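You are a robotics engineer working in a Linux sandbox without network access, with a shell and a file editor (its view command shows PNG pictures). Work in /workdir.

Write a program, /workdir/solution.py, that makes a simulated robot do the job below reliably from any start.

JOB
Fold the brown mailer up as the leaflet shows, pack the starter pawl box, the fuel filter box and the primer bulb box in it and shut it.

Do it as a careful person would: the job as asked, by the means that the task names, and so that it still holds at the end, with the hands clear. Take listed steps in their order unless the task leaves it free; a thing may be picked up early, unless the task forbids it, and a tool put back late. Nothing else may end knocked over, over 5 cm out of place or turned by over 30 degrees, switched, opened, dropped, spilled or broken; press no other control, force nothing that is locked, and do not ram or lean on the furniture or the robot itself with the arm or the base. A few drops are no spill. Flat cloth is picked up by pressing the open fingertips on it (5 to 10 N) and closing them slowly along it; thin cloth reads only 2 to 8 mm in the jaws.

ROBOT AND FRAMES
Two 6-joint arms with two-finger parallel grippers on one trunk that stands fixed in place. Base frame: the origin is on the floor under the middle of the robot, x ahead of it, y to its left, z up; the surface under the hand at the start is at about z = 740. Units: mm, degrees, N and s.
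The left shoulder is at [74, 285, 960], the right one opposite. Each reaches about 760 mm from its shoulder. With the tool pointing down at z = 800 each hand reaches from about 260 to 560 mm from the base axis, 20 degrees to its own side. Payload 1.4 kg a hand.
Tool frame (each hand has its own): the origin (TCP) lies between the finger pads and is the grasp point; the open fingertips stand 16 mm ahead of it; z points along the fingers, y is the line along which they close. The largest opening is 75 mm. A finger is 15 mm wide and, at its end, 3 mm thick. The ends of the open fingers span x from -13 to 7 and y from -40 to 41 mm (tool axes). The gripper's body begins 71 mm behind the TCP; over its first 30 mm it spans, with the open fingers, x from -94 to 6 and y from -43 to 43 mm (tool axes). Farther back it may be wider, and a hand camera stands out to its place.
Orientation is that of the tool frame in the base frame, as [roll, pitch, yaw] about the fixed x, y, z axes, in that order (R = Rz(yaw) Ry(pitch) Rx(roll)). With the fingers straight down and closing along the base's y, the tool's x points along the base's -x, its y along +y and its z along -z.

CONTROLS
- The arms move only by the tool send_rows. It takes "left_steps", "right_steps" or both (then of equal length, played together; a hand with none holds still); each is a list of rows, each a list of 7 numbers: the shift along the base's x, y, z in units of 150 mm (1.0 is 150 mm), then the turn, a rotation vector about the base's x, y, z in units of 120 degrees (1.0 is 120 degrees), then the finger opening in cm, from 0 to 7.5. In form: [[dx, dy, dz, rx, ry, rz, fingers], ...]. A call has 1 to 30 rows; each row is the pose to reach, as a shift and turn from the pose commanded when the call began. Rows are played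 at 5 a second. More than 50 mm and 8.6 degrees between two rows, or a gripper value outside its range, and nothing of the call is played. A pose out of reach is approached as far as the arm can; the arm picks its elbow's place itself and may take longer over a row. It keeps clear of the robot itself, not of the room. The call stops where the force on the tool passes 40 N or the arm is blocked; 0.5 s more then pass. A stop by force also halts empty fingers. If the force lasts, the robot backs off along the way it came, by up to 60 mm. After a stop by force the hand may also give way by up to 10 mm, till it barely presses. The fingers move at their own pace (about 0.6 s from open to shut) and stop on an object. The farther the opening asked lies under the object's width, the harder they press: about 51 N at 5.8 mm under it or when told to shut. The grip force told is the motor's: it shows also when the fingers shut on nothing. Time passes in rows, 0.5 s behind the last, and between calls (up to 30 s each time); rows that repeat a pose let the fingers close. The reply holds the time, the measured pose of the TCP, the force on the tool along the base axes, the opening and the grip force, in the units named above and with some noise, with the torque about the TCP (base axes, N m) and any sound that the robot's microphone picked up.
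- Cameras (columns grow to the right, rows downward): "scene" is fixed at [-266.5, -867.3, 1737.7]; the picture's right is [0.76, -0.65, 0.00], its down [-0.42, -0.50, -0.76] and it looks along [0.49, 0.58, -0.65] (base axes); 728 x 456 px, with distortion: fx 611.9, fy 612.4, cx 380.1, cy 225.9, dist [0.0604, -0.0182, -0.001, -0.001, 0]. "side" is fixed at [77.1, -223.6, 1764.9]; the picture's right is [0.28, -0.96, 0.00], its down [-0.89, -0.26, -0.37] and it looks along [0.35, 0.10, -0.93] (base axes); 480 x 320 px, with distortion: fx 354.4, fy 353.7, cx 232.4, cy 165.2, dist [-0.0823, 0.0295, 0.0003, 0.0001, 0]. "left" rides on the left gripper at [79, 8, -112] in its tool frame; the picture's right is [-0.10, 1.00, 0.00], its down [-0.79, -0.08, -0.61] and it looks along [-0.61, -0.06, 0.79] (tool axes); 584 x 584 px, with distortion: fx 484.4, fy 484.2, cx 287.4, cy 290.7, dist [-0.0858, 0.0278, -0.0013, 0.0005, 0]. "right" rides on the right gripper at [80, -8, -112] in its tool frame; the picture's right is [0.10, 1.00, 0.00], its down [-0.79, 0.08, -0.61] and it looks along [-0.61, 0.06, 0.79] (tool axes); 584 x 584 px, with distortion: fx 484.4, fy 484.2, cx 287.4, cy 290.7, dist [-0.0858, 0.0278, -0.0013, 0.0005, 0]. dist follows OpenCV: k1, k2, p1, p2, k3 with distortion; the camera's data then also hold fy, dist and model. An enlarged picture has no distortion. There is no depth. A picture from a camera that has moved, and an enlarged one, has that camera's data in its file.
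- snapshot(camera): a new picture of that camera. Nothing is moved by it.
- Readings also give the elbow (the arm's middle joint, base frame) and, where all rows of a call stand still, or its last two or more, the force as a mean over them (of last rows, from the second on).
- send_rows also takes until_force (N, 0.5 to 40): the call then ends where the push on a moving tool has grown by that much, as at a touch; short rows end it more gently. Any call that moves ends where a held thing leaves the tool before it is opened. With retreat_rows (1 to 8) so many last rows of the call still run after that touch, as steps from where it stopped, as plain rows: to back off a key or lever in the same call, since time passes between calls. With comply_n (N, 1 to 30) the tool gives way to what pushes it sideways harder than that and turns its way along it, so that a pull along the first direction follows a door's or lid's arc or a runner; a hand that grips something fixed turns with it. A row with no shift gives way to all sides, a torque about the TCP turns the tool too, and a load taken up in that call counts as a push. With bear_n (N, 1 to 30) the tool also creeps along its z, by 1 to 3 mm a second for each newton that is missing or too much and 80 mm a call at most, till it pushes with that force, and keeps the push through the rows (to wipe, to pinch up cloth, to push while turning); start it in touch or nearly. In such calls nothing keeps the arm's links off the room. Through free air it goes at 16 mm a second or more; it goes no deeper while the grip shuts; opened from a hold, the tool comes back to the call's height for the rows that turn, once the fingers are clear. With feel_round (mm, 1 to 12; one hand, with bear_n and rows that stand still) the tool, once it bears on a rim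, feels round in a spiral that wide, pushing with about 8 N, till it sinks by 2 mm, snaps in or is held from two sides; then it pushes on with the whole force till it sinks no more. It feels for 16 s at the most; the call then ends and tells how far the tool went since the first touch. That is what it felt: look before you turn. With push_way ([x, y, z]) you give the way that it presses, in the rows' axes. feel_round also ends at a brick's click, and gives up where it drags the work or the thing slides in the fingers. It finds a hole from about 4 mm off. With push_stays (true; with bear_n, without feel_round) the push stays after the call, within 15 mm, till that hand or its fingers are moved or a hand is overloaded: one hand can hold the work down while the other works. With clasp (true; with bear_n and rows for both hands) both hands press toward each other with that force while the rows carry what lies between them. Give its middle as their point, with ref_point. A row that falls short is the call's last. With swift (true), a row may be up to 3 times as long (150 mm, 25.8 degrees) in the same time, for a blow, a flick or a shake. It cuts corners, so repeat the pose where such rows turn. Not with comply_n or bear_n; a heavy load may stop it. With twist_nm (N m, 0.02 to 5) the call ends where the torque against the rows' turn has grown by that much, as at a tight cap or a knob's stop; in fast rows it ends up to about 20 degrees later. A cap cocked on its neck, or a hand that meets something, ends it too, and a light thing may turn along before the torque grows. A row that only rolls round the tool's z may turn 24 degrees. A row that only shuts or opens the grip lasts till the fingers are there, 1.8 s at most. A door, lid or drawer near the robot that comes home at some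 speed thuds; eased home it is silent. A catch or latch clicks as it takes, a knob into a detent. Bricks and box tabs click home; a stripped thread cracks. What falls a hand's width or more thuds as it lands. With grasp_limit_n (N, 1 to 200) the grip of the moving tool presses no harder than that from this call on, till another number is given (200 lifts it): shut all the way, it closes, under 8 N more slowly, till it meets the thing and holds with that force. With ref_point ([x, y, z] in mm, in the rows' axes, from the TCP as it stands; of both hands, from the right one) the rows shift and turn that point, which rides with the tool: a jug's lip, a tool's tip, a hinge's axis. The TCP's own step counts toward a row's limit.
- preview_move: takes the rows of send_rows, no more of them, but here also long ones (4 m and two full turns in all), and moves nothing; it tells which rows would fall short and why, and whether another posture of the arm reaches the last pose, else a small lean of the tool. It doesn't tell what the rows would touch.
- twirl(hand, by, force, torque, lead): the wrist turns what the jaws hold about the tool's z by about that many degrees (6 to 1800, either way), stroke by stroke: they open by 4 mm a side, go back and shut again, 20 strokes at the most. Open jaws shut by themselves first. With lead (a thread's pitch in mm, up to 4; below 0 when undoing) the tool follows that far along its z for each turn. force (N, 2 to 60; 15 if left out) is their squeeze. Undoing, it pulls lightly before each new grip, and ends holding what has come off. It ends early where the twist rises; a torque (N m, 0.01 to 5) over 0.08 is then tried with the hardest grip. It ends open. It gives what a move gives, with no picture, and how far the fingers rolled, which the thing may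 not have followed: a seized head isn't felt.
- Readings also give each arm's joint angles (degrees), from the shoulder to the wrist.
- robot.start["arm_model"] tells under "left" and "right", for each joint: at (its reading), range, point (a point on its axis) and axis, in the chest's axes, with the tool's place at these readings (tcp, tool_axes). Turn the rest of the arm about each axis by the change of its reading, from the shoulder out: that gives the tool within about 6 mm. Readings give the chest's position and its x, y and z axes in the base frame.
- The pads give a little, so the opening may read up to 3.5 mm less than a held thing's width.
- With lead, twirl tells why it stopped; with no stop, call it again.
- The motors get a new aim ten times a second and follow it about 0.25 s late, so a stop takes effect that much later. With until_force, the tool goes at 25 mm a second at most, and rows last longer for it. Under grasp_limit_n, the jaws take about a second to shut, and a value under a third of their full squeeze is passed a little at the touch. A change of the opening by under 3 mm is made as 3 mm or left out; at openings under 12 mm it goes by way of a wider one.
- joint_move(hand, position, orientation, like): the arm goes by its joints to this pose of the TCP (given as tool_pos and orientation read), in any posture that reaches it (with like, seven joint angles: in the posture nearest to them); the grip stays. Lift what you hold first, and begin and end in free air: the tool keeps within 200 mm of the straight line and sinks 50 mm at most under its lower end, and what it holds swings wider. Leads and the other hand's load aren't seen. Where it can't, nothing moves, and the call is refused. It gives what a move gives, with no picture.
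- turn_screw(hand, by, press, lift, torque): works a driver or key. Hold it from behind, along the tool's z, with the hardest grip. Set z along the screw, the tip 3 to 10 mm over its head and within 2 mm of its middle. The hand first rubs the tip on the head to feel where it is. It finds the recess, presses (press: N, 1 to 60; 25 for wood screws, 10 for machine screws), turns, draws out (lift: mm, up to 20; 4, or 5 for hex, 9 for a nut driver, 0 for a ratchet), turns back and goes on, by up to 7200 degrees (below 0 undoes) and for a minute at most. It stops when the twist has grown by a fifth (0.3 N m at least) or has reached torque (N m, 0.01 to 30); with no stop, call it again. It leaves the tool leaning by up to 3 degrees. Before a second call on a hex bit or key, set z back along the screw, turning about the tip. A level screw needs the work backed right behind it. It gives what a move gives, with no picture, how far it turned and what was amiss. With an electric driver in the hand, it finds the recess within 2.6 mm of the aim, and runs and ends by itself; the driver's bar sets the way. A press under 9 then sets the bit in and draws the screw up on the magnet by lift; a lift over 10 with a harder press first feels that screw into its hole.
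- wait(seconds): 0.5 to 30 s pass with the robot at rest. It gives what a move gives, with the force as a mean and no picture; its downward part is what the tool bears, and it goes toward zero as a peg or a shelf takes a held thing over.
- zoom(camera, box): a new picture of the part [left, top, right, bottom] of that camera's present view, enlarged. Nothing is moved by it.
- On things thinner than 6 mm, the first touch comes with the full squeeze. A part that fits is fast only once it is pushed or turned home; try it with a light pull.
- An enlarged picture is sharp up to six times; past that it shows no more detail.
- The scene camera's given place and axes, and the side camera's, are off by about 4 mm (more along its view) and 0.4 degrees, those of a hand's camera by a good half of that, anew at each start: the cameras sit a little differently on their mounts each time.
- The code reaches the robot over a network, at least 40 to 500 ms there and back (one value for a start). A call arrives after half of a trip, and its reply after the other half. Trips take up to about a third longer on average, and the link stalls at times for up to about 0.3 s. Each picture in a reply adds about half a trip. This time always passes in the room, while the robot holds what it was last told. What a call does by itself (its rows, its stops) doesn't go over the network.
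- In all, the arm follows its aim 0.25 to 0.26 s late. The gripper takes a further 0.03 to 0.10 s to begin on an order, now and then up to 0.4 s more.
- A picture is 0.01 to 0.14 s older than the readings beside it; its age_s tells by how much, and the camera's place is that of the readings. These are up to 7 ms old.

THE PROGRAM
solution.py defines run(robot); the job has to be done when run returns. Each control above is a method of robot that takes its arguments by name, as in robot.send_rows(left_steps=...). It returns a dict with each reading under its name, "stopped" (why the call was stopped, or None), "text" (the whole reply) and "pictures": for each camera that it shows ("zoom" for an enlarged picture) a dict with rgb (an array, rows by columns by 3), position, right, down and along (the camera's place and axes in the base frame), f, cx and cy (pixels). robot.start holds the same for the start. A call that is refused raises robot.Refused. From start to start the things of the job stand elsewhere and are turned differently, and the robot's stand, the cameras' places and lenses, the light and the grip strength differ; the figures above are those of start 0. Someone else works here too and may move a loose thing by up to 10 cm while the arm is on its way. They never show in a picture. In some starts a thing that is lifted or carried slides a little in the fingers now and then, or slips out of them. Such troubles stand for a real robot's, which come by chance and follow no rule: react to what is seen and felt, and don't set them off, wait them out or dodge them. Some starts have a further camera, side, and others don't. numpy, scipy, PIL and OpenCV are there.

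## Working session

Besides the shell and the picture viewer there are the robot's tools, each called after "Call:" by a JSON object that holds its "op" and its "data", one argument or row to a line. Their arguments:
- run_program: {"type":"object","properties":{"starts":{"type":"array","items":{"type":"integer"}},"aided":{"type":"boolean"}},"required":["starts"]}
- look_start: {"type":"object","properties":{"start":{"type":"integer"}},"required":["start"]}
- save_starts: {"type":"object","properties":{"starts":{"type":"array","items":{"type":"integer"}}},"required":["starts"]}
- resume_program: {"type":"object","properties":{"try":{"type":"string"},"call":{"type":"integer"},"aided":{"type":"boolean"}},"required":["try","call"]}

Start 0 reads:
clock: 0.0
left_tool_pos: [273.1, 26.9, 980.7]
left_orientation: [-179.9, 0.8, 179.8]
left_ft_force: [0.4, 0.2, -0.1]
left_wrist_torque: [-0.01, -0.02, 0.0]
left_opening: 74.9
left_grip_force: 0.0
left_joint angles: [47.0, 22.5, 0.0, 77.2, 79.7, 90.6, 46.7]
left_elbow: [143.0, 211.0, 1203.8]
right_tool_pos: [287.3, -268.4, 951.1]
right_orientation: [179.4, 0.0, -179.9]
right_ft_force: [-0.2, 0.0, 0.1]
right_wrist_torque: [0.02, 0.0, 0.0]
right_opening: 74.9
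right_grip_force: 0.1
right_joint angles: [6.3, 0.6, 0.0, 110.6, 68.7, 89.4, 6.1]
right_elbow: [83.0, -297.9, 1224.2]
chest position: [0.1, 0.2, 960.1]
chest axes: [[1.0, 0.0, 0.0], [0.0, 1.0, 0.0], [0.0, 0.0, 1.0]]
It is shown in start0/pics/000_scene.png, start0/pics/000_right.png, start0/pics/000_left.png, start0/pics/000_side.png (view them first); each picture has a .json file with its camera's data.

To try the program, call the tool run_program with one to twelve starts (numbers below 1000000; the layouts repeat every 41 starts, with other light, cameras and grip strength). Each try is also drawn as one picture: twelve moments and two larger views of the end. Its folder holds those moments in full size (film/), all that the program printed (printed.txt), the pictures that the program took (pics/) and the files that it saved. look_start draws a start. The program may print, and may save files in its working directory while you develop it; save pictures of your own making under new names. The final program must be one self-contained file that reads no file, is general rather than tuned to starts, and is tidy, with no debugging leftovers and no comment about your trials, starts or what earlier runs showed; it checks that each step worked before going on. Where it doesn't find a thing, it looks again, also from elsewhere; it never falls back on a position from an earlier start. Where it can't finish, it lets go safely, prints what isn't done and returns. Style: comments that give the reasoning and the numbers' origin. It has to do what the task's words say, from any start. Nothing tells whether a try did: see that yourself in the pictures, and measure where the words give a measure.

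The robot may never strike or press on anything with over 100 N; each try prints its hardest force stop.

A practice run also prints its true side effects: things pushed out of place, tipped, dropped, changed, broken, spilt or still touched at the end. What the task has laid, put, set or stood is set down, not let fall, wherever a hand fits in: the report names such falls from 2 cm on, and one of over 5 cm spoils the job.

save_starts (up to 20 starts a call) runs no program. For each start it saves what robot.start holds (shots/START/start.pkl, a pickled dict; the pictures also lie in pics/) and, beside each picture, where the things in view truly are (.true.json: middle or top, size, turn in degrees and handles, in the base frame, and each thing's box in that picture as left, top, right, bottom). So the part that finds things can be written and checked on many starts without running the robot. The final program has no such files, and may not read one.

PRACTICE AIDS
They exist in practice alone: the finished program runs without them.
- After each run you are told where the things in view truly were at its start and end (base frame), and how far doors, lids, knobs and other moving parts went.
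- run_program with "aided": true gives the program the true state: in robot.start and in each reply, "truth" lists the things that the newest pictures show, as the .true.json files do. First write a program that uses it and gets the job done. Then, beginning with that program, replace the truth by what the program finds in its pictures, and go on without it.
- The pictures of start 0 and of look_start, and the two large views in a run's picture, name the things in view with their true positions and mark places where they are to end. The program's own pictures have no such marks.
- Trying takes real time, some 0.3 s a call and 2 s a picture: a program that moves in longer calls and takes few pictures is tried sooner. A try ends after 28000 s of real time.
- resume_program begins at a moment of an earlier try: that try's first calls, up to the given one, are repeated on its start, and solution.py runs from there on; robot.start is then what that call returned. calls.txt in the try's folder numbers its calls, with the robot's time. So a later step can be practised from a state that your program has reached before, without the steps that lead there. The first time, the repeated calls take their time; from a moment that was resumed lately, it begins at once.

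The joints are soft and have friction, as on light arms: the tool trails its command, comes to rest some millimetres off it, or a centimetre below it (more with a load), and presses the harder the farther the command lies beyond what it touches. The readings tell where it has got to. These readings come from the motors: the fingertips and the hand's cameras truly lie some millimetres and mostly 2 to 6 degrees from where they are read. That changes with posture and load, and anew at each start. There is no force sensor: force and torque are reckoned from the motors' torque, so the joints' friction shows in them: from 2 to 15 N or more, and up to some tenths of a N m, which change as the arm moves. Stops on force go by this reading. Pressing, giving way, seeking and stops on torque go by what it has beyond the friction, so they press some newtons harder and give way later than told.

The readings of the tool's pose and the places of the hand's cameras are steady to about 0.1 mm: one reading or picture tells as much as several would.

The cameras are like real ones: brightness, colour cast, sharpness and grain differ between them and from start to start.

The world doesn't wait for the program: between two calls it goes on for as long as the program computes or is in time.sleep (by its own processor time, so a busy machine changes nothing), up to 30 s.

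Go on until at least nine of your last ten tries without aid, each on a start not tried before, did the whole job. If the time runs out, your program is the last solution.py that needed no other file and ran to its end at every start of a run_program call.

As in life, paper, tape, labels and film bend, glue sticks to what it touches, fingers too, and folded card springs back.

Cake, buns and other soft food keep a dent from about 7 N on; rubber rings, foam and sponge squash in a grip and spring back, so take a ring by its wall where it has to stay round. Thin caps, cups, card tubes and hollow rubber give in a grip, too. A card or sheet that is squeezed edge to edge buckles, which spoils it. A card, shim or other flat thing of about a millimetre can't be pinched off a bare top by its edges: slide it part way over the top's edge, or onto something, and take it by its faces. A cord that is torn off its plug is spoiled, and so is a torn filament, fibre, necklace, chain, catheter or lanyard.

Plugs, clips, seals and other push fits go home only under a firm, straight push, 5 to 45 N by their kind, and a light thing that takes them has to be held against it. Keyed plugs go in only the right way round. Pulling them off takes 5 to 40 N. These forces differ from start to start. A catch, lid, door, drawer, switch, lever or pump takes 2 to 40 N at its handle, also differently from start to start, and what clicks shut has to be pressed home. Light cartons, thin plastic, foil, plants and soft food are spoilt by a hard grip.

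```bash
cd /workdir; ls -laR . | head -50; for f in start0/pics/*.json; do echo $f; cat $f; echo; done; nproc; free -g; python3 -c "import cv2, scipy, numpy, sys; print(cv2.__version__, scipy.__version__, numpy.__version__, sys.version)"
```

```text
.:
total 16
drwxr-xr-x  4 agent agent 4096 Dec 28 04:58 .
drwxr-xr-x 22 root  root  4096 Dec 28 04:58 ..
drwxr-xr-x  2 agent agent 4096 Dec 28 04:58 pics
drwxr-xr-x  3 agent agent 4096 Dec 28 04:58 start0

./pics:
total 8
drwxr-xr-x 2 agent agent 4096 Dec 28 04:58 .
drwxr-xr-x 4 agent agent 4096 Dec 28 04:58 ..

./start0:
total 12
drwxr-xr-x 3 agent agent 4096 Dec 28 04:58 .
drwxr-xr-x 4 agent agent 4096 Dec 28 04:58 ..
drwxr-xr-x 2 agent agent 4096 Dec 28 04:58 pics

./start0/pics:
total 1620
drwxr-xr-x 2 agent agent   4096 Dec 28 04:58 .
drwxr-xr-x 3 agent agent   4096 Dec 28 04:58 ..
-rw-r--r-- 1 agent agent    276 Jan  1  1970 000_left.json
-rw-r--r-- 1 agent agent 416323 Jan  1  1970 000_left.png
-rw-r--r-- 1 agent agent    276 Jan  1  1970 000_right.json
-rw-r--r-- 1 agent agent 468396 Jan  1  1970 000_right.png
-rw-r--r-- 1 agent agent    275 Jan  1  1970 000_scene.json
-rw-r--r-- 1 agent agent 510980 Jan  1  1970 000_scene.png
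-rw-r--r-- 1 agent agent    274 Jan  1  1970 000_side.json
-rw-r--r-- 1 agent agent 230989 Jan  1  1970 000_side.png
start0/pics/000_left.json
{"position": [193.0, 35.6, 1091.2], "right": [0.1031, 0.9947, -0.0001], "down": [0.7775, -0.0806, 0.6237], "along": [0.6204, -0.0643, -0.7817], "f": 484.4, "cx": 287.4, "cy": 290.7, "fy": 484.2, "dist": [-0.0858, 0.0278, -0.0013, 0.0005, 0], "model": "radial", "age_s": 0.093}
start0/pics/000_right.json
{"position": [207.7, -277.1, 1062.7], "right": [-0.0985, 0.9951, 0.0105], "down": [0.7864, 0.0713, 0.6136], "along": [0.6098, 0.0687, -0.7895], "f": 484.4, "cx": 287.4, "cy": 290.7, "fy": 484.2, "dist": [-0.0858, 0.0278, -0.0013, 0.0005, 0], "model": "radial", "age_s": 0.102}
start0/pics/000_scene.json
{"position": [-266.5, -867.3, 1737.7], "right": [0.7593, -0.6508, 0.0], "down": [-0.4248, -0.4956, -0.7576], "along": [0.493, 0.5752, -0.6527], "f": 611.9, "cx": 380.1, "cy": 225.9, "fy": 612.4, "dist": [0.0604, -0.0182, -0.001, -0.001, 0], "model": "radial", "age_s": 0.109}
start0/pics/000_side.json
{"position": [77.1, -223.6, 1764.9], "right": [0.2771, -0.9608, 0.0], "down": [-0.8944, -0.2579, -0.3655], "along": [0.3512, 0.1013, -0.9308], "f": 354.4, "cx": 232.4, "cy": 165.2, "fy": 353.7, "dist": [-0.0823, 0.0295, 0.0003, 0.0001, 0], "model": "radial", "age_s": 0.095}
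2
               total        used        free      shared  buff/cache   available
Mem:               3           0           3           0           0           3
Swap:              0           0           0
4.12.0 1.16.1 2.3.5 3.13.15 (main, Aug  5 2026, 12:25:43) [GCC 15.3.0]
```

View /workdir/start0/pics/000_scene.png

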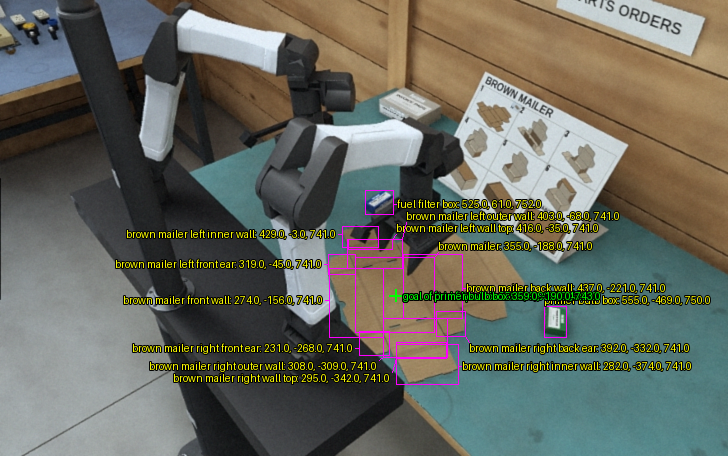

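View /workdir/start0/pics/000_right.png

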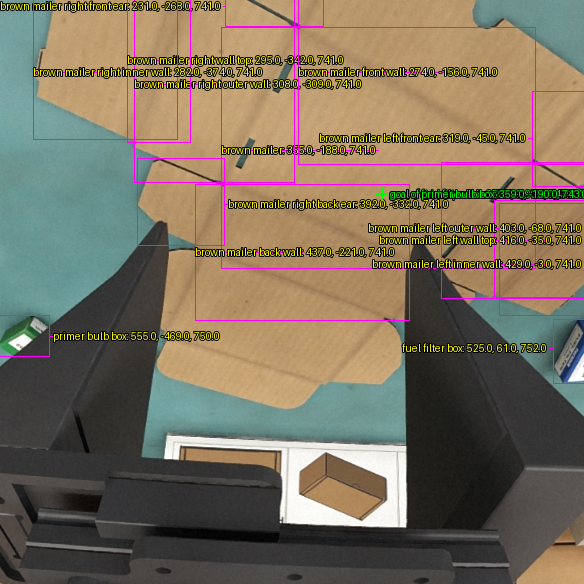

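View /workdir/start0/pics/000_left.png

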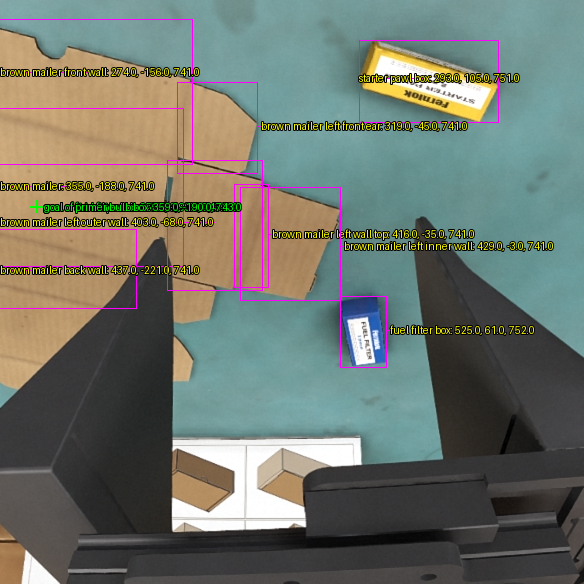

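View /workdir/start0/pics/000_side.png

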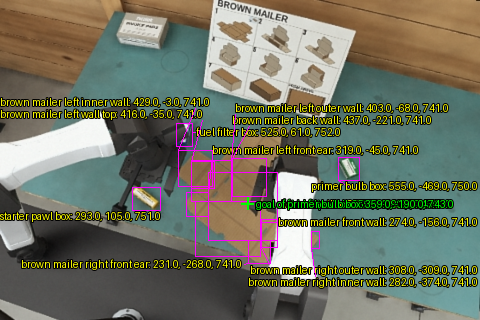

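Call:
{"op": "save_starts", "data": {
  "starts": [0,1,2,3,4,5,6,7,8,9,10,11,12,13,14,15,16,17,18,19]
}}

```text
shots/0: start.pkl, pics/000_scene.true.json, pics/000_right.true.json, pics/000_left.true.json, pics/000_side.true.json
shots/1: start.pkl, pics/000_scene.true.json, pics/000_right.true.json, pics/000_left.true.json, pics/000_side.true.json
shots/2: start.pkl, pics/000_scene.true.json, pics/000_right.true.json, pics/000_left.true.json, pics/000_side.true.json
shots/3: start.pkl, pics/000_scene.true.json, pics/000_right.true.json, pics/000_left.true.json, pics/000_side.true.json
shots/4: start.pkl, pics/000_scene.true.json, pics/000_right.true.json, pics/000_left.true.json, pics/000_side.true.json
shots/5: start.pkl, pics/000_scene.true.json, pics/000_right.true.json, pics/000_left.true.json, pics/000_side.true.json
shots/6: start.pkl, pics/000_scene.true.json, pics/000_right.true.json, pics/000_left.true.json, pics/000_side.true.json
shots/7: start.pkl, pics/000_scene.true.json, pics/000_right.true.json, pics/000_left.true.json, pics/000_side.true.json
shots/8: start.pkl, pics/000_scene.true.json, pics/000_right.true.json, pics/000_left.true.json, pics/000_side.true.json
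shots/9: start.pkl, pics/000_scene.true.json, pics/000_right.true.json, pics/000_left.true.json, pics/000_side.true.json
shots/10: start.pkl, pics/000_scene.true.json, pics/000_right.true.json, pics/000_left.true.json, pics/000_side.true.json
shots/11: start.pkl, pics/000_scene.true.json, pics/000_right.true.json, pics/000_left.true.json, pics/000_side.true.json
shots/12: start.pkl, pics/000_scene.true.json, pics/000_right.true.json, pics/000_left.true.json, pics/000_side.true.json
shots/13: start.pkl, pics/000_scene.true.json, pics/000_right.true.json, pics/000_left.true.json, pics/000_side.true.json
shots/14: start.pkl, pics/000_scene.true.json, pics/000_right.true.json, pics/000_left.true.json, pics/000_side.true.json
shots/15: start.pkl, pics/000_scene.true.json, pics/000_right.true.json, pics/000_left.true.json, pics/000_side.true.json
shots/16: start.pkl, pics/000_scene.true.json, pics/000_right.true.json, pics/000_left.true.json, pics/000_side.true.json
shots/17: start.pkl, pics/000_scene.true.json, pics/000_right.true.json, pics/000_left.true.json, pics/000_side.true.json
shots/18: start.pkl, pics/000_scene.true.json, pics/000_right.true.json, pics/000_left.true.json, pics/000_side.true.json
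shots/19: start.pkl, pics/000_scene.true.json, pics/000_right.true.json, pics/000_left.true.json, pics/000_side.true.json
```

```bash
cd /workdir; cat > solution.py <<'EOF'
import numpy as np, json
def run(robot):
    s = robot.start
    for k,v in s.items():
        if k not in ('pictures',):
            print(k, ':', v)
    print(dir(robot))
    r = robot.zoom(camera='scene', box=[430,60,640,260])
    print(r.keys())
    r = robot.zoom(camera='side', box=[200,0,340,125])
    r = robot.zoom(camera='scene', box=[470,70,570,170])
    r = robot.zoom(camera='scene', box=[530,100,630,200])
    r = robot.zoom(camera='scene', box=[440,130,540,230])
    r = robot.zoom(camera='scene', box=[500,160,600,260])
EOF
```

```text
(no output)
```

Call:
{"op": "run_program", "data": {
  "starts": [0],
  "aided": true
}}

```text
start 0: the program ran to its end; ended at 1 s after 6 calls; force stops 0; side effects: none; picture: runs/002_start0/film.png
truly, at the start (base frame, mm): brown mailer middle [355.0, -188.0, 741.0], turned -112.0 degrees; starter pawl box middle [293.0, 105.0, 751.0], turned -110.0 degrees; brown mailer inside top [359.0, -190.0, 743.0], turned -112.0 degrees; fuel filter box middle [525.0, 61.0, 752.0], turned 7.0 degrees; primer bulb box middle [555.0, -469.0, 750.0], turned -143.0 degrees; brown mailer right outer wall middle [308.0, -309.0, 741.0], turned to -0.0 degrees (shut 90.0, open 0.0); brown mailer right front ear middle [231.0, -268.0, 741.0], turned to -0.0 degrees (shut 90.0, open 0.0); brown mailer right wall top middle [295.0, -342.0, 741.0], turned to 0.0 degrees (shut 90.0, open 0.0); brown mailer right inner wall middle [282.0, -374.0, 741.0], turned to 0.0 degrees (shut 90.0, open 0.0); brown mailer front wall middle [274.0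, -156.0, 741.0], turned to 0.0 degrees (shut 90.0, open 0.0); brown mailer right back ear middle [392.0, -332.0, 741.0], turned to 0.0 degrees (shut 90.0, open 0.0); brown mailer left front ear middle [319.0, -45.0, 741.0], turned to -0.0 degrees (shut 90.0, open 0.0); brown mailer back wall middle [437.0, -221.0, 741.0], turned to -0.0 degrees (shut 90.0, open 0.0); brown mailer left wall top middle [416.0, -35.0, 741.0], turned to 0.0 degrees (shut 90.0, open 0.0); brown mailer left outer wall middle [403.0, -68.0, 741.0], turned to -0.0 degrees (shut 90.0, open 0.0); brown mailer left inner wall middle [429.0, -3.0, 741.0], turned to 0.0 degrees (shut 90.0, open 0.0)
truly, at the end (base frame, mm): brown mailer middle [355.0, -188.0, 741.0], turned -112.0 degrees; starter pawl box middle [293.0, 105.0, 751.0], turned -110.0 degrees; brown mailer inside top [359.0, -190.0, 743.0], turned -112.0 degrees; fuel filter box middle [525.0, 61.0, 752.0], turned 7.0 degrees; primer bulb box middle [555.0, -469.0, 750.0], turned -143.0 degrees; brown mailer right outer wall middle [308.0, -309.0, 741.0], turned to -0.0 degrees (shut 90.0, open 0.0); brown mailer right front ear middle [231.0, -268.0, 741.0], turned to -0.0 degrees (shut 90.0, open 0.0); brown mailer right wall top middle [295.0, -342.0, 741.0], turned to 0.0 degrees (shut 90.0, open 0.0); brown mailer right inner wall middle [282.0, -374.0, 741.0], turned to 0.0 degrees (shut 90.0, open 0.0); brown mailer front wall middle [274.0, -156.0, 741.0], turned to 0.0 degrees (shut 90.0, open 0.0); brown mailer right back ear middle [392.0, -332.0, 741.0], turned to 0.0 degrees (shut 90.0, open 0.0); brown mailer left front ear middle [319.0, -45.0, 741.0], turned to -0.0 degrees (shut 90.0, open 0.0); brown mailer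 back wall middle [437.0, -221.0, 741.0], turned to -0.0 degrees (shut 90.0, open 0.0); brown mailer left wall top middle [416.0, -35.0, 741.0], turned to 0.0 degrees (shut 90.0, open 0.0); brown mailer left outer wall middle [403.0, -68.0, 741.0], turned to -0.0 degrees (shut 90.0, open 0.0); brown mailer left inner wall middle [429.0, -3.0, 741.0], turned to 0.0 degrees (shut 90.0, open 0.0)
truly, parts that move: brown mailer right outer wall turns from 90 (shut) to 0 (open) degrees: -0 at the start, -0 to -0 on the way, -0 at the end; brown mailer right front ear turns from 90 (shut) to 0 (open) degrees: -0 at the start, -0 to -0 on the way, -0 at the end; brown mailer right wall top turns from 90 (shut) to 0 (open) degrees: 0 at the start, 0 to 0 on the way, 0 at the end; brown mailer right inner wall turns from 90 (shut) to 0 (open) degrees: 0 at the start, 0 to 0 on the way, 0 at the end; brown mailer front wall turns from 90 (shut) to 0 (open) degrees: 0 at the start, 0 to 0 on the way, 0 at the end; brown mailer right back ear turns from 90 (shut) to 0 (open) degrees: 0 at the start, 0 to 0 on the way, 0 at the end; brown mailer left front ear turns from 90 (shut) to 0 (open) degrees: -0 at the start, -0 to -0 on the way, -0 at the end; brown mailer back wall turns from 90 (shut) to 0 (open) degrees: -0 at the start, -0 to -0 on the way, -0 at the end
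s': 'turns', 'axis': [0.93, -0.37, 0.0], 'pivot': [415.0, -38.0, 741.0], 'now': 0.0, 'shut_open': [90.0, 0.0]}, {'name': 'brown mailer left outer wall', 'centre': [403.0, -68.0, 741.0], 'moves': 'turns', 'axis': [0.93, -0.37, 0.0], 'pivot': [392.0, -97.0, 741.0], 'now': -0.0, 'shut_open': [90.0, 0.0]}, {'name': 'brown mailer left inner wall', 'centre': [429.0, -3.0, 741.0], 'handles': [[437.0, 18.0, 741.0]], 'moves': 'turns', 'axis': [0.93, -0.37, 0.0], 'pivot': [417.0, -32.0, 741.0], 'now': 0.0, 'shut_open': [90.0, 0.0]}]
arm_model : {'left': {'at': [46.95, 22.53, 0.0, 77.2, 79.68, 90.55, 46.7], 'range': [[-148.0, 173.0], [-88.0, 118.0], [0.0, 0.0], [2.0, 175.0], [-88.0, 88.0], [2.0, 178.0], [-118.0, 118.0]], 'point': [[60.0, 300.0, -40.9], [73.6, 285.4, 0.0], [73.6, 285.4, 0.0], [142.7, 211.5, 243.9], [314.4, 27.6, 261.6], [341.9, -1.8, 188.0], [315.5, 27.0, 152.3]], 'axis': [[0.0, 0.0, -1.0], [0.7308, 0.6826, 0.0], [0.0, 0.0, 0.0], [0.7308, 0.6826, 0.0], [0.7308, 0.6826, 0.0], [0.6826, -0.7307, 0.0104], [-0.0142, 0.001, 0.9999]], 'slides': [False, False, False, False, False, False, False], 'tcp': [273.3, 27.1, 20.7], 'tool_axes': [[-0.9999, 0.0043, -0.0142], [0.0043, 1.0, -0.0009], [0.0142, -0.001, -0.9999]]}, 'right': {'at': [6.25, 0.58, 0.0, 110.62, 68.72, 89.37, 6.14], 'range': [[-148.0, 173.0], [-88.0, 118.0], [0.0, 0.0], [2.0, 175.0], [-88.0, 88.0], [2.0, 178.0], [-118.0, 118.0]], 'point': [[60.0, -300.0, -40.9], [79.9, -297.8, 0.0], [79.9, -297.8, 0.0], [82.5, -297.5, 264.0], [331.1, -270.3, 231.3], [370.5, -266.0, 157.4], [331.3, -269.9, 122.0]], 'axis': [[0.0, 0.0, 1.0], [-0.1089, 0.9941, 0.0], [0.0, 0.0, 0.0], [-0.1089, 0.9941, 0.0], [-0.1089, 0.9941, 0.0], [-0.9941, -0.1089, -0.0014], [0.0002, 0.0111, -0.9999]], 'slides': [False, False, False, False, False,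 False, False], 'tcp': [287.3, -268.5, -9.0], 'tool_axes': [[-1.0, -0.0021, -0.0002], [-0.0021, 0.9999, 0.0111], [0.0002, 0.0111, -0.9999]]}}
['Refused', '__class__', '__delattr__', '__dict__', '__dir__', '__doc__', '__eq__', '__firstlineno__', '__format__', '__ge__', '__getattr__', '__getattribute__', '__getstate__', '__gt__', '__hash__', '__init__', '__init_subclass__', '__le__', '__lt__', '__module__', '__ne__', '__new__', '__reduce__', '__reduce_ex__', '__repr__', '__setattr__', '__sizeof__', '__static_attributes__', '__str__', '__subclasshook__', '__weakref__', '_answer', '_n', 'start']
dict_keys(['stopped', 'text', '2.28 times; it has an f, cx and cy of its own', 'truth', 'pictures'])
```

```bash
cd /workdir; ls -R runs | head -60; cat runs/002_start0/printed.txt | cut -c1-6000; cat runs/002_start0/calls.txt; cat shots/0/pics/000_right.true.json
```

```text
runs:
002_start0

runs/002_start0:
calls.txt
film
film.png
pics
printed.txt
solution.py

runs/002_start0/film:
00_0s.png
01_0s.png
02_0s.png
03_0s.png
04_0s.png
05_0s.png
06_1s.png
07_1s.png
08_1s.png
09_1s.png
10_1s.png
11_1s.png

runs/002_start0/pics:
000_left.json
000_left.png
000_right.json
000_right.png
000_scene.json
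000_scene.png
000_side.json
000_side.png
001_zoom.json
001_zoom.png
002_zoom.json
002_zoom.png
003_zoom.json
003_zoom.png
004_zoom.json
004_zoom.png
005_zoom.json
005_zoom.png
006_zoom.json
006_zoom.png
stopped : None
text : clock: 0.0
left_tool_pos: [273.1, 26.9, 980.7]
left_orientation: [-179.9, 0.8, 179.8]
left_ft_force: [0.4, 0.2, -0.1]
left_wrist_torque: [-0.01, -0.02, 0.0]
left_opening: 74.9
left_grip_force: 0.0
left_joint angles: [47.0, 22.5, 0.0, 77.2, 79.7, 90.6, 46.7]
left_elbow: [143.0, 211.0, 1203.8]
right_tool_pos: [287.3, -268.4, 951.1]
right_orientation: [179.4, 0.0, -179.9]
right_ft_force: [-0.2, 0.0, 0.1]
right_wrist_torque: [0.02, 0.0, 0.0]
right_opening: 74.9
right_grip_force: 0.1
right_joint angles: [6.3, 0.6, 0.0, 110.6, 68.7, 89.4, 6.1]
right_elbow: [83.0, -297.9, 1224.2]
chest position: [0.1, 0.2, 960.1]
chest axes: [[1.0, 0.0, 0.0], [0.0, 1.0, 0.0], [0.0, 0.0, 1.0]]
clock : 0.0
left_tool_pos : [273.1, 26.9, 980.7]
left_orientation : [-179.9, 0.8, 179.8]
left_ft_force : [0.4, 0.2, -0.1]
left_wrist_torque : [-0.01, -0.02, 0.0]
left_opening : 74.9
left_grip_force : 0.0
left_joint angles : [47.0, 22.5, 0.0, 77.2, 79.7, 90.6, 46.7]
left_elbow : [143.0, 211.0, 1203.8]
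right_tool_pos : [287.3, -268.4, 951.1]
right_orientation : [179.4, 0.0, -179.9]
right_ft_force : [-0.2, 0.0, 0.1]
right_wrist_torque : [0.02, 0.0, 0.0]
right_opening : 74.9
right_grip_force : 0.1
right_joint angles : [6.3, 0.6, 0.0, 110.6, 68.7, 89.4, 6.1]
right_elbow : [83.0, -297.9, 1224.2]
chest position : [0.1, 0.2, 960.1]
chest axes : [[1.0, 0.0, 0.0], [0.0, 1.0, 0.0], [0.0, 0.0, 1.0]]
truth : [{'name': 'brown mailer', 'centre': [355.0, -188.0, 741.0], 'size': [196.0, 113.0, 3.0], 'yaw': -112.0, 'tilt': 0, 'foot_top_z': [740.0, 743.0]}, {'name': 'starter pawl box', 'centre': [293.0, 105.0, 751.0], 'size': [85.0, 26.0, 22.0], 'yaw': -110.0, 'tilt': 0, 'foot_top_z': [740.0, 762.0]}, {'name': 'brown mailer inside', 'top': [359.0, -190.0, 743.0], 'size': [152.0, 86.0], 'yaw': -112.0}, {'name': 'fuel filter box', 'centre': [525.0, 61.0, 752.0], 'size': [70.0, 34.0, 24.0], 'yaw': 7.0, 'tilt': 0, 'foot_top_z': [740.0, 764.0]}, {'name': 'primer bulb box', 'centre': [555.0, -469.0, 750.0], 'size': [60.0, 40.0, 20.0], 'yaw': -143.0, 'tilt': 0, 'foot_top_z': [740.0, 760.0]}, {'name': 'brown mailer right outer wall', 'centre': [308.0, -309.0, 741.0], 'moves': 'turns', 'axis': [-0.93, 0.37, 0.0], 'pivot': [319.0, -280.0, 741.0], 'now': -0.0, 'shut_open': [90.0, 0.0]}, {'name': 'brown mailer right front ear', 'centre': [231.0, -268.0, 741.0], 'handles': [[227.0, -288.0, 741.0]], 'moves': 'turns', 'axis': [-0.93, 0.37, 0.0], 'pivot': [238.0, -244.0, 741.0], 'now': -0.0, 'shut_open': [90.0, 0.0]}, {'name': 'brown mailer right wall top', 'centre': [295.0, -342.0, 741.0], 'moves': 'turns', 'axis': [-0.93, 0.37, 0.0], 'pivot': [296.0, -338.0, 741.0], 'now': 0.0, 'shut_open': [90.0, 0.0]}, {'name': 'brown mailer right inner wall', 'centre': [282.0, -374.0, 741.0], 'handles': [[274.0,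 -395.0, 741.0]], 'moves': 'turns', 'axis': [-0.93, 0.37, 0.0], 'pivot': [294.0, -345.0, 741.0], 'now': 0.0, 'shut_open': [90.0, 0.0]}, {'name': 'brown mailer front wall', 'centre': [274.0, -156.0, 741.0], 'moves': 'turns', 'axis': [0.37, 0.93, 0.0], 'pivot': [303.0, -168.0, 741.0], 'now': 0.0, 'shut_open': [90.0, 0.0]}, {'name': 'brown mailer right back ear', 'centre': [392.0, -332.0, 741.0], 'handles': [[381.0, -348.0, 741.0]], 'moves': 'turns', 'axis': [-0.93, 0.37, 0.0], 'pivot': [403.0, -309.0, 741.0], 'now': 0.0, 'shut_open': [90.0, 0.0]}, {'name': 'brown mailer left front ear', 'centre': [319.0, -45.0, 741.0], 'handles': [[330.0, -28.0, 741.0]], 'moves': 'turns', 'axis': [0.93, -0.37, 0.0], 'pivot': [308.0, -68.0, 741.0], 'now': -0.0, 'shut_open': [90.0, 0.0]}, {'name': 'brown mailer back wall', 'centre': [437.0, -221.0, 741.0], 'moves': 'turns', 'axis': [-0.37, -0.93, 0.0], 'pivot': [408.0, -209.0, 741.0], 'now': -0.0, 'shut_open': [90.0, 0.0]}, {'name': 'brown mailer left wall top', 'centre': [416.0, -35.0, 741.0], 'moves': 'turns', 'axis': [0.93, -0.37, 0.0], 'pivot': [415.0, -38.0, 741.0], 'now': 0.0, 'shut_open': [90.0, 0.0]}, {'name': 'brown mailer left outer wall', 'centre': [403.0, -68.0, 741.0], 'moves': 'turns', 'axis': [0.93, -0.37, 0.0], 'pivot': [392.0, -97.0, 741.0], 'now': -0.0, 'shut_open': [90.0, 0.0]}, {'name': 'brown mailer left inner wall', 'centre': [429.0, -3.0, 741.0], 'handles': [[437.0, 18.0, 741.0]], 'moves': 'turns', 'axis': [0.93, -0.37, 0.0], 'pivot': [417.0, -32.0, 741.0], 'now': 0.0, 'shut_open': [90.0, 0.0]}]
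arm_model : {'left': {'at': [46.95, 22.53, 0.0, 77.2, 79.68, 90.55, 46.7], 'range': [[-148.0, 173.0], [-88.0, 118.0], [0.0, 0.0], [2.0, 175.0], [-88.0, 88.0], [2.0, 178.0], [-118.0, 118.0]], 'point': [[60.0, 300.0, -40.9], [73.6, 285.4, 0.0], [73.6, 285.4, 0.0], [142.7, 211.5, 243.9], [314.4, 27.6, 261.6], [341.9, -1.8, 188.0], [315.5, 27.0, 152.3]], 'axis': [[0.0, 0.0, -1.0], [0.7308, 0.6826, 0.0], [0.0, 0.0, 0.0], [0.7308, 0.6826, 0.0], [0.7308, 0.6826, 0.0], [0.6826, -0.7307, 0.0104], [-0.0142, 0.001, 0.9999]], 'slides': [False, False, False, False, False, False, False], 'tcp': [273.3, 27.1, 20.7], 'tool_axes': [[-0.9999, 0.0043, -0.0142], [0.0043, 1.0, -0.0009], [0.0142, -0.001, -0.9999]]}, 'right': {'at': [6.25, 0.58, 0.0, 110.62, 68.72, 89.37, 6.14], 'range': [[-148.0, 173.0], [-88.0, 118.0], [0.0, 0.0], [2.0, 175.0], [-88.0, 88.0], [2.0, 178.0], [-118.0, 118.0]], 'point': [[60.0, -300.0, -40.9], [79.9, -297.8, 0.0], [79.9, -297.8, 0.0], [82.5, -297.5, 264.0], [331.1, -270.3, 231.3], [370.5, -266.0, 157.4], [331.3, -269.9, 122.0]], 'axis': [[0.0, 0.0, 1.0], [-0.1089, 0.9941, 0.0], [0.0, 0.0, 0.0], [-0.1089, 0.9941, 0.0], [-0.1089, 0.9941, 0.0], [-0.9941, -0.1089, -0.0014], [0.0002, 0.0111, -0.9999]], 'slides': [False, False, False, False, False, False, False], 'tcp': [287.3, -268.5, -9.0], 'tool_axes': [[-1.0, -0.0021, -0.0002], [-0.0021, 0.9999, 0.0111], [0.0002, 0.0111, -0.9999]]}}
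['Refused', '__class__', '__delattr__', '__dict__', '__dir__', '__doc__', '__eq__', '__firstlineno__', '__format__', '__ge__', '__getattr__', '__getattribute__', '__getstate__', '__gt__', '__hash__', '__init__', '__init_subclass__', '__le__', '__lt__', '__module__', '__ne__', '__new__', '__reduce__', '__reduce_ex__', '__repr__', '__setattr__', '__sizeof__', '__static_attributes__', '__str__', '__subclasshook__', '__weakref__', '_answer', '_n', 'start']
dict_keys(['stopped', 'text', '2.28 times; it has an f, cx and cy of its own', 'truth', 'pictures'])
1 0.1 s zoom
2 0.3 s zoom
3 0.5 s zoom
4 0.8 s zoom
5 1.0 s zoom
6 1.2 s zoom
{"time_s": 0.0, "things": [{"name": "brown mailer", "centre": [355.0, -188.0, 741.0], "size": [196.0, 113.0, 3.0], "yaw": -112.0, "tilt": 0, "foot_top_z": [740.0, 743.0], "box": [221, 27, 535, 268]}, {"name": "starter pawl box", "centre": [293.0, 105.0, 751.0], "size": [85.0, 26.0, 22.0], "yaw": -110.0, "tilt": 0, "foot_top_z": [740.0, 762.0]}, {"name": "brown mailer inside", "top": [359.0, -190.0, 743.0], "size": [152.0, 86.0], "yaw": -112.0}, {"name": "fuel filter box", "centre": [525.0, 61.0, 752.0], "size": [70.0, 34.0, 24.0], "yaw": 7.0, "tilt": 0, "foot_top_z": [740.0, 764.0], "box": [553, 319, 594, 383]}, {"name": "primer bulb box", "centre": [555.0, -469.0, 750.0], "size": [60.0, 40.0, 20.0], "yaw": -143.0, "tilt": 0, "foot_top_z": [740.0, 760.0], "box": [-2, 315, 49, 356]}, {"name": "brown mailer right outer wall", "centre": [308.0, -309.0, 741.0], "moves": "turns", "axis": [-0.93, 0.37, 0.0], "pivot": [319.0, -280.0, 741.0], "now": -0.0, "shut_open": [90.0, 0.0], "box": [134, -17, 294, 182]}, {"name": "brown mailer right front ear", "centre": [231.0, -268.0, 741.0], "handles": [[227.0, -288.0, 741.0]], "moves": "turns", "axis": [-0.93, 0.37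, 0.0], "pivot": [238.0, -244.0, 741.0], "now": -0.0, "shut_open": [90.0, 0.0], "box": [225, -17, 323, 26]}, {"name": "brown mailer right wall top", "centre": [295.0, -342.0, 741.0], "moves": "turns", "axis": [-0.93, 0.37, 0.0], "pivot": [296.0, -338.0, 741.0], "now": 0.0, "shut_open": [90.0, 0.0], "box": [127, -16, 190, 142]}, {"name": "brown mailer right inner wall", "centre": [282.0, -374.0, 741.0], "handles": [[274.0, -395.0, 741.0]], "moves": "turns", "axis": [-0.93, 0.37, 0.0], "pivot": [294.0, -345.0, 741.0], "now": 0.0, "shut_open": [90.0, 0.0], "box": [33, -16, 177, 139]}, {"name": "brown mailer front wall", "centre": [274.0, -156.0, 741.0], "moves": "turns", "axis": [0.37, 0.93, 0.0], "pivot": [303.0, -168.0, 741.0], "now": 0.0, "shut_open": [90.0, 0.0], "box": [298, -17, 593, 164]}, {"name": "brown mailer right back ear", "centre": [392.0, -332.0, 741.0], "handles": [[381.0, -348.0, 741.0]], "moves": "turns", "axis": [-0.93, 0.37, 0.0], "pivot": [403.0, -309.0, 741.0], "now": 0.0, "shut_open": [90.0, 0.0], "box": [137, 158, 224, 245]}, {"name": "brown mailer left front ear", "centre": [319.0, -45.0, 741.0], "handles": [[330.0, -28.0, 741.0]], "moves": "turns", "axis": [0.93, -0.37, 0.0], "pivot": [308.0, -68.0, 741.0], "now": -0.0, "shut_open": [90.0, 0.0], "box": [532, 91, 594, 186]}, {"name": "brown mailer back wall", "centre": [437.0, -221.0, 741.0], "moves": "turns", "axis": [-0.37, -0.93, 0.0], "pivot": [408.0, -209.0, 741.0], "now": -0.0, "shut_open": [90.0, 0.0], "box": [195, 184, 409, 320]}, {"name": "brown mailer left wall top", "centre": [416.0, -35.0, 741.0], "moves": "turns", "axis": [0.93, -0.37, 0.0], "pivot": [415.0, -38.0, 741.0], "now": 0.0, "shut_open": [90.0, 0.0], "box": [494, 200, 594, 297]}, {"name": "brown mailer left outer wall", "centre":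 [403.0, -68.0, 741.0], "moves": "turns", "axis": [0.93, -0.37, 0.0], "pivot": [392.0, -97.0, 741.0], "now": -0.0, "shut_open": [90.0, 0.0], "box": [441, 162, 593, 298]}, {"name": "brown mailer left inner wall", "centre": [429.0, -3.0, 741.0], "handles": [[437.0, 18.0, 741.0]], "moves": "turns", "axis": [0.93, -0.37, 0.0], "pivot": [417.0, -32.0, 741.0], "now": 0.0, "shut_open": [90.0, 0.0], "box": [499, 203, 594, 315]}]}
```

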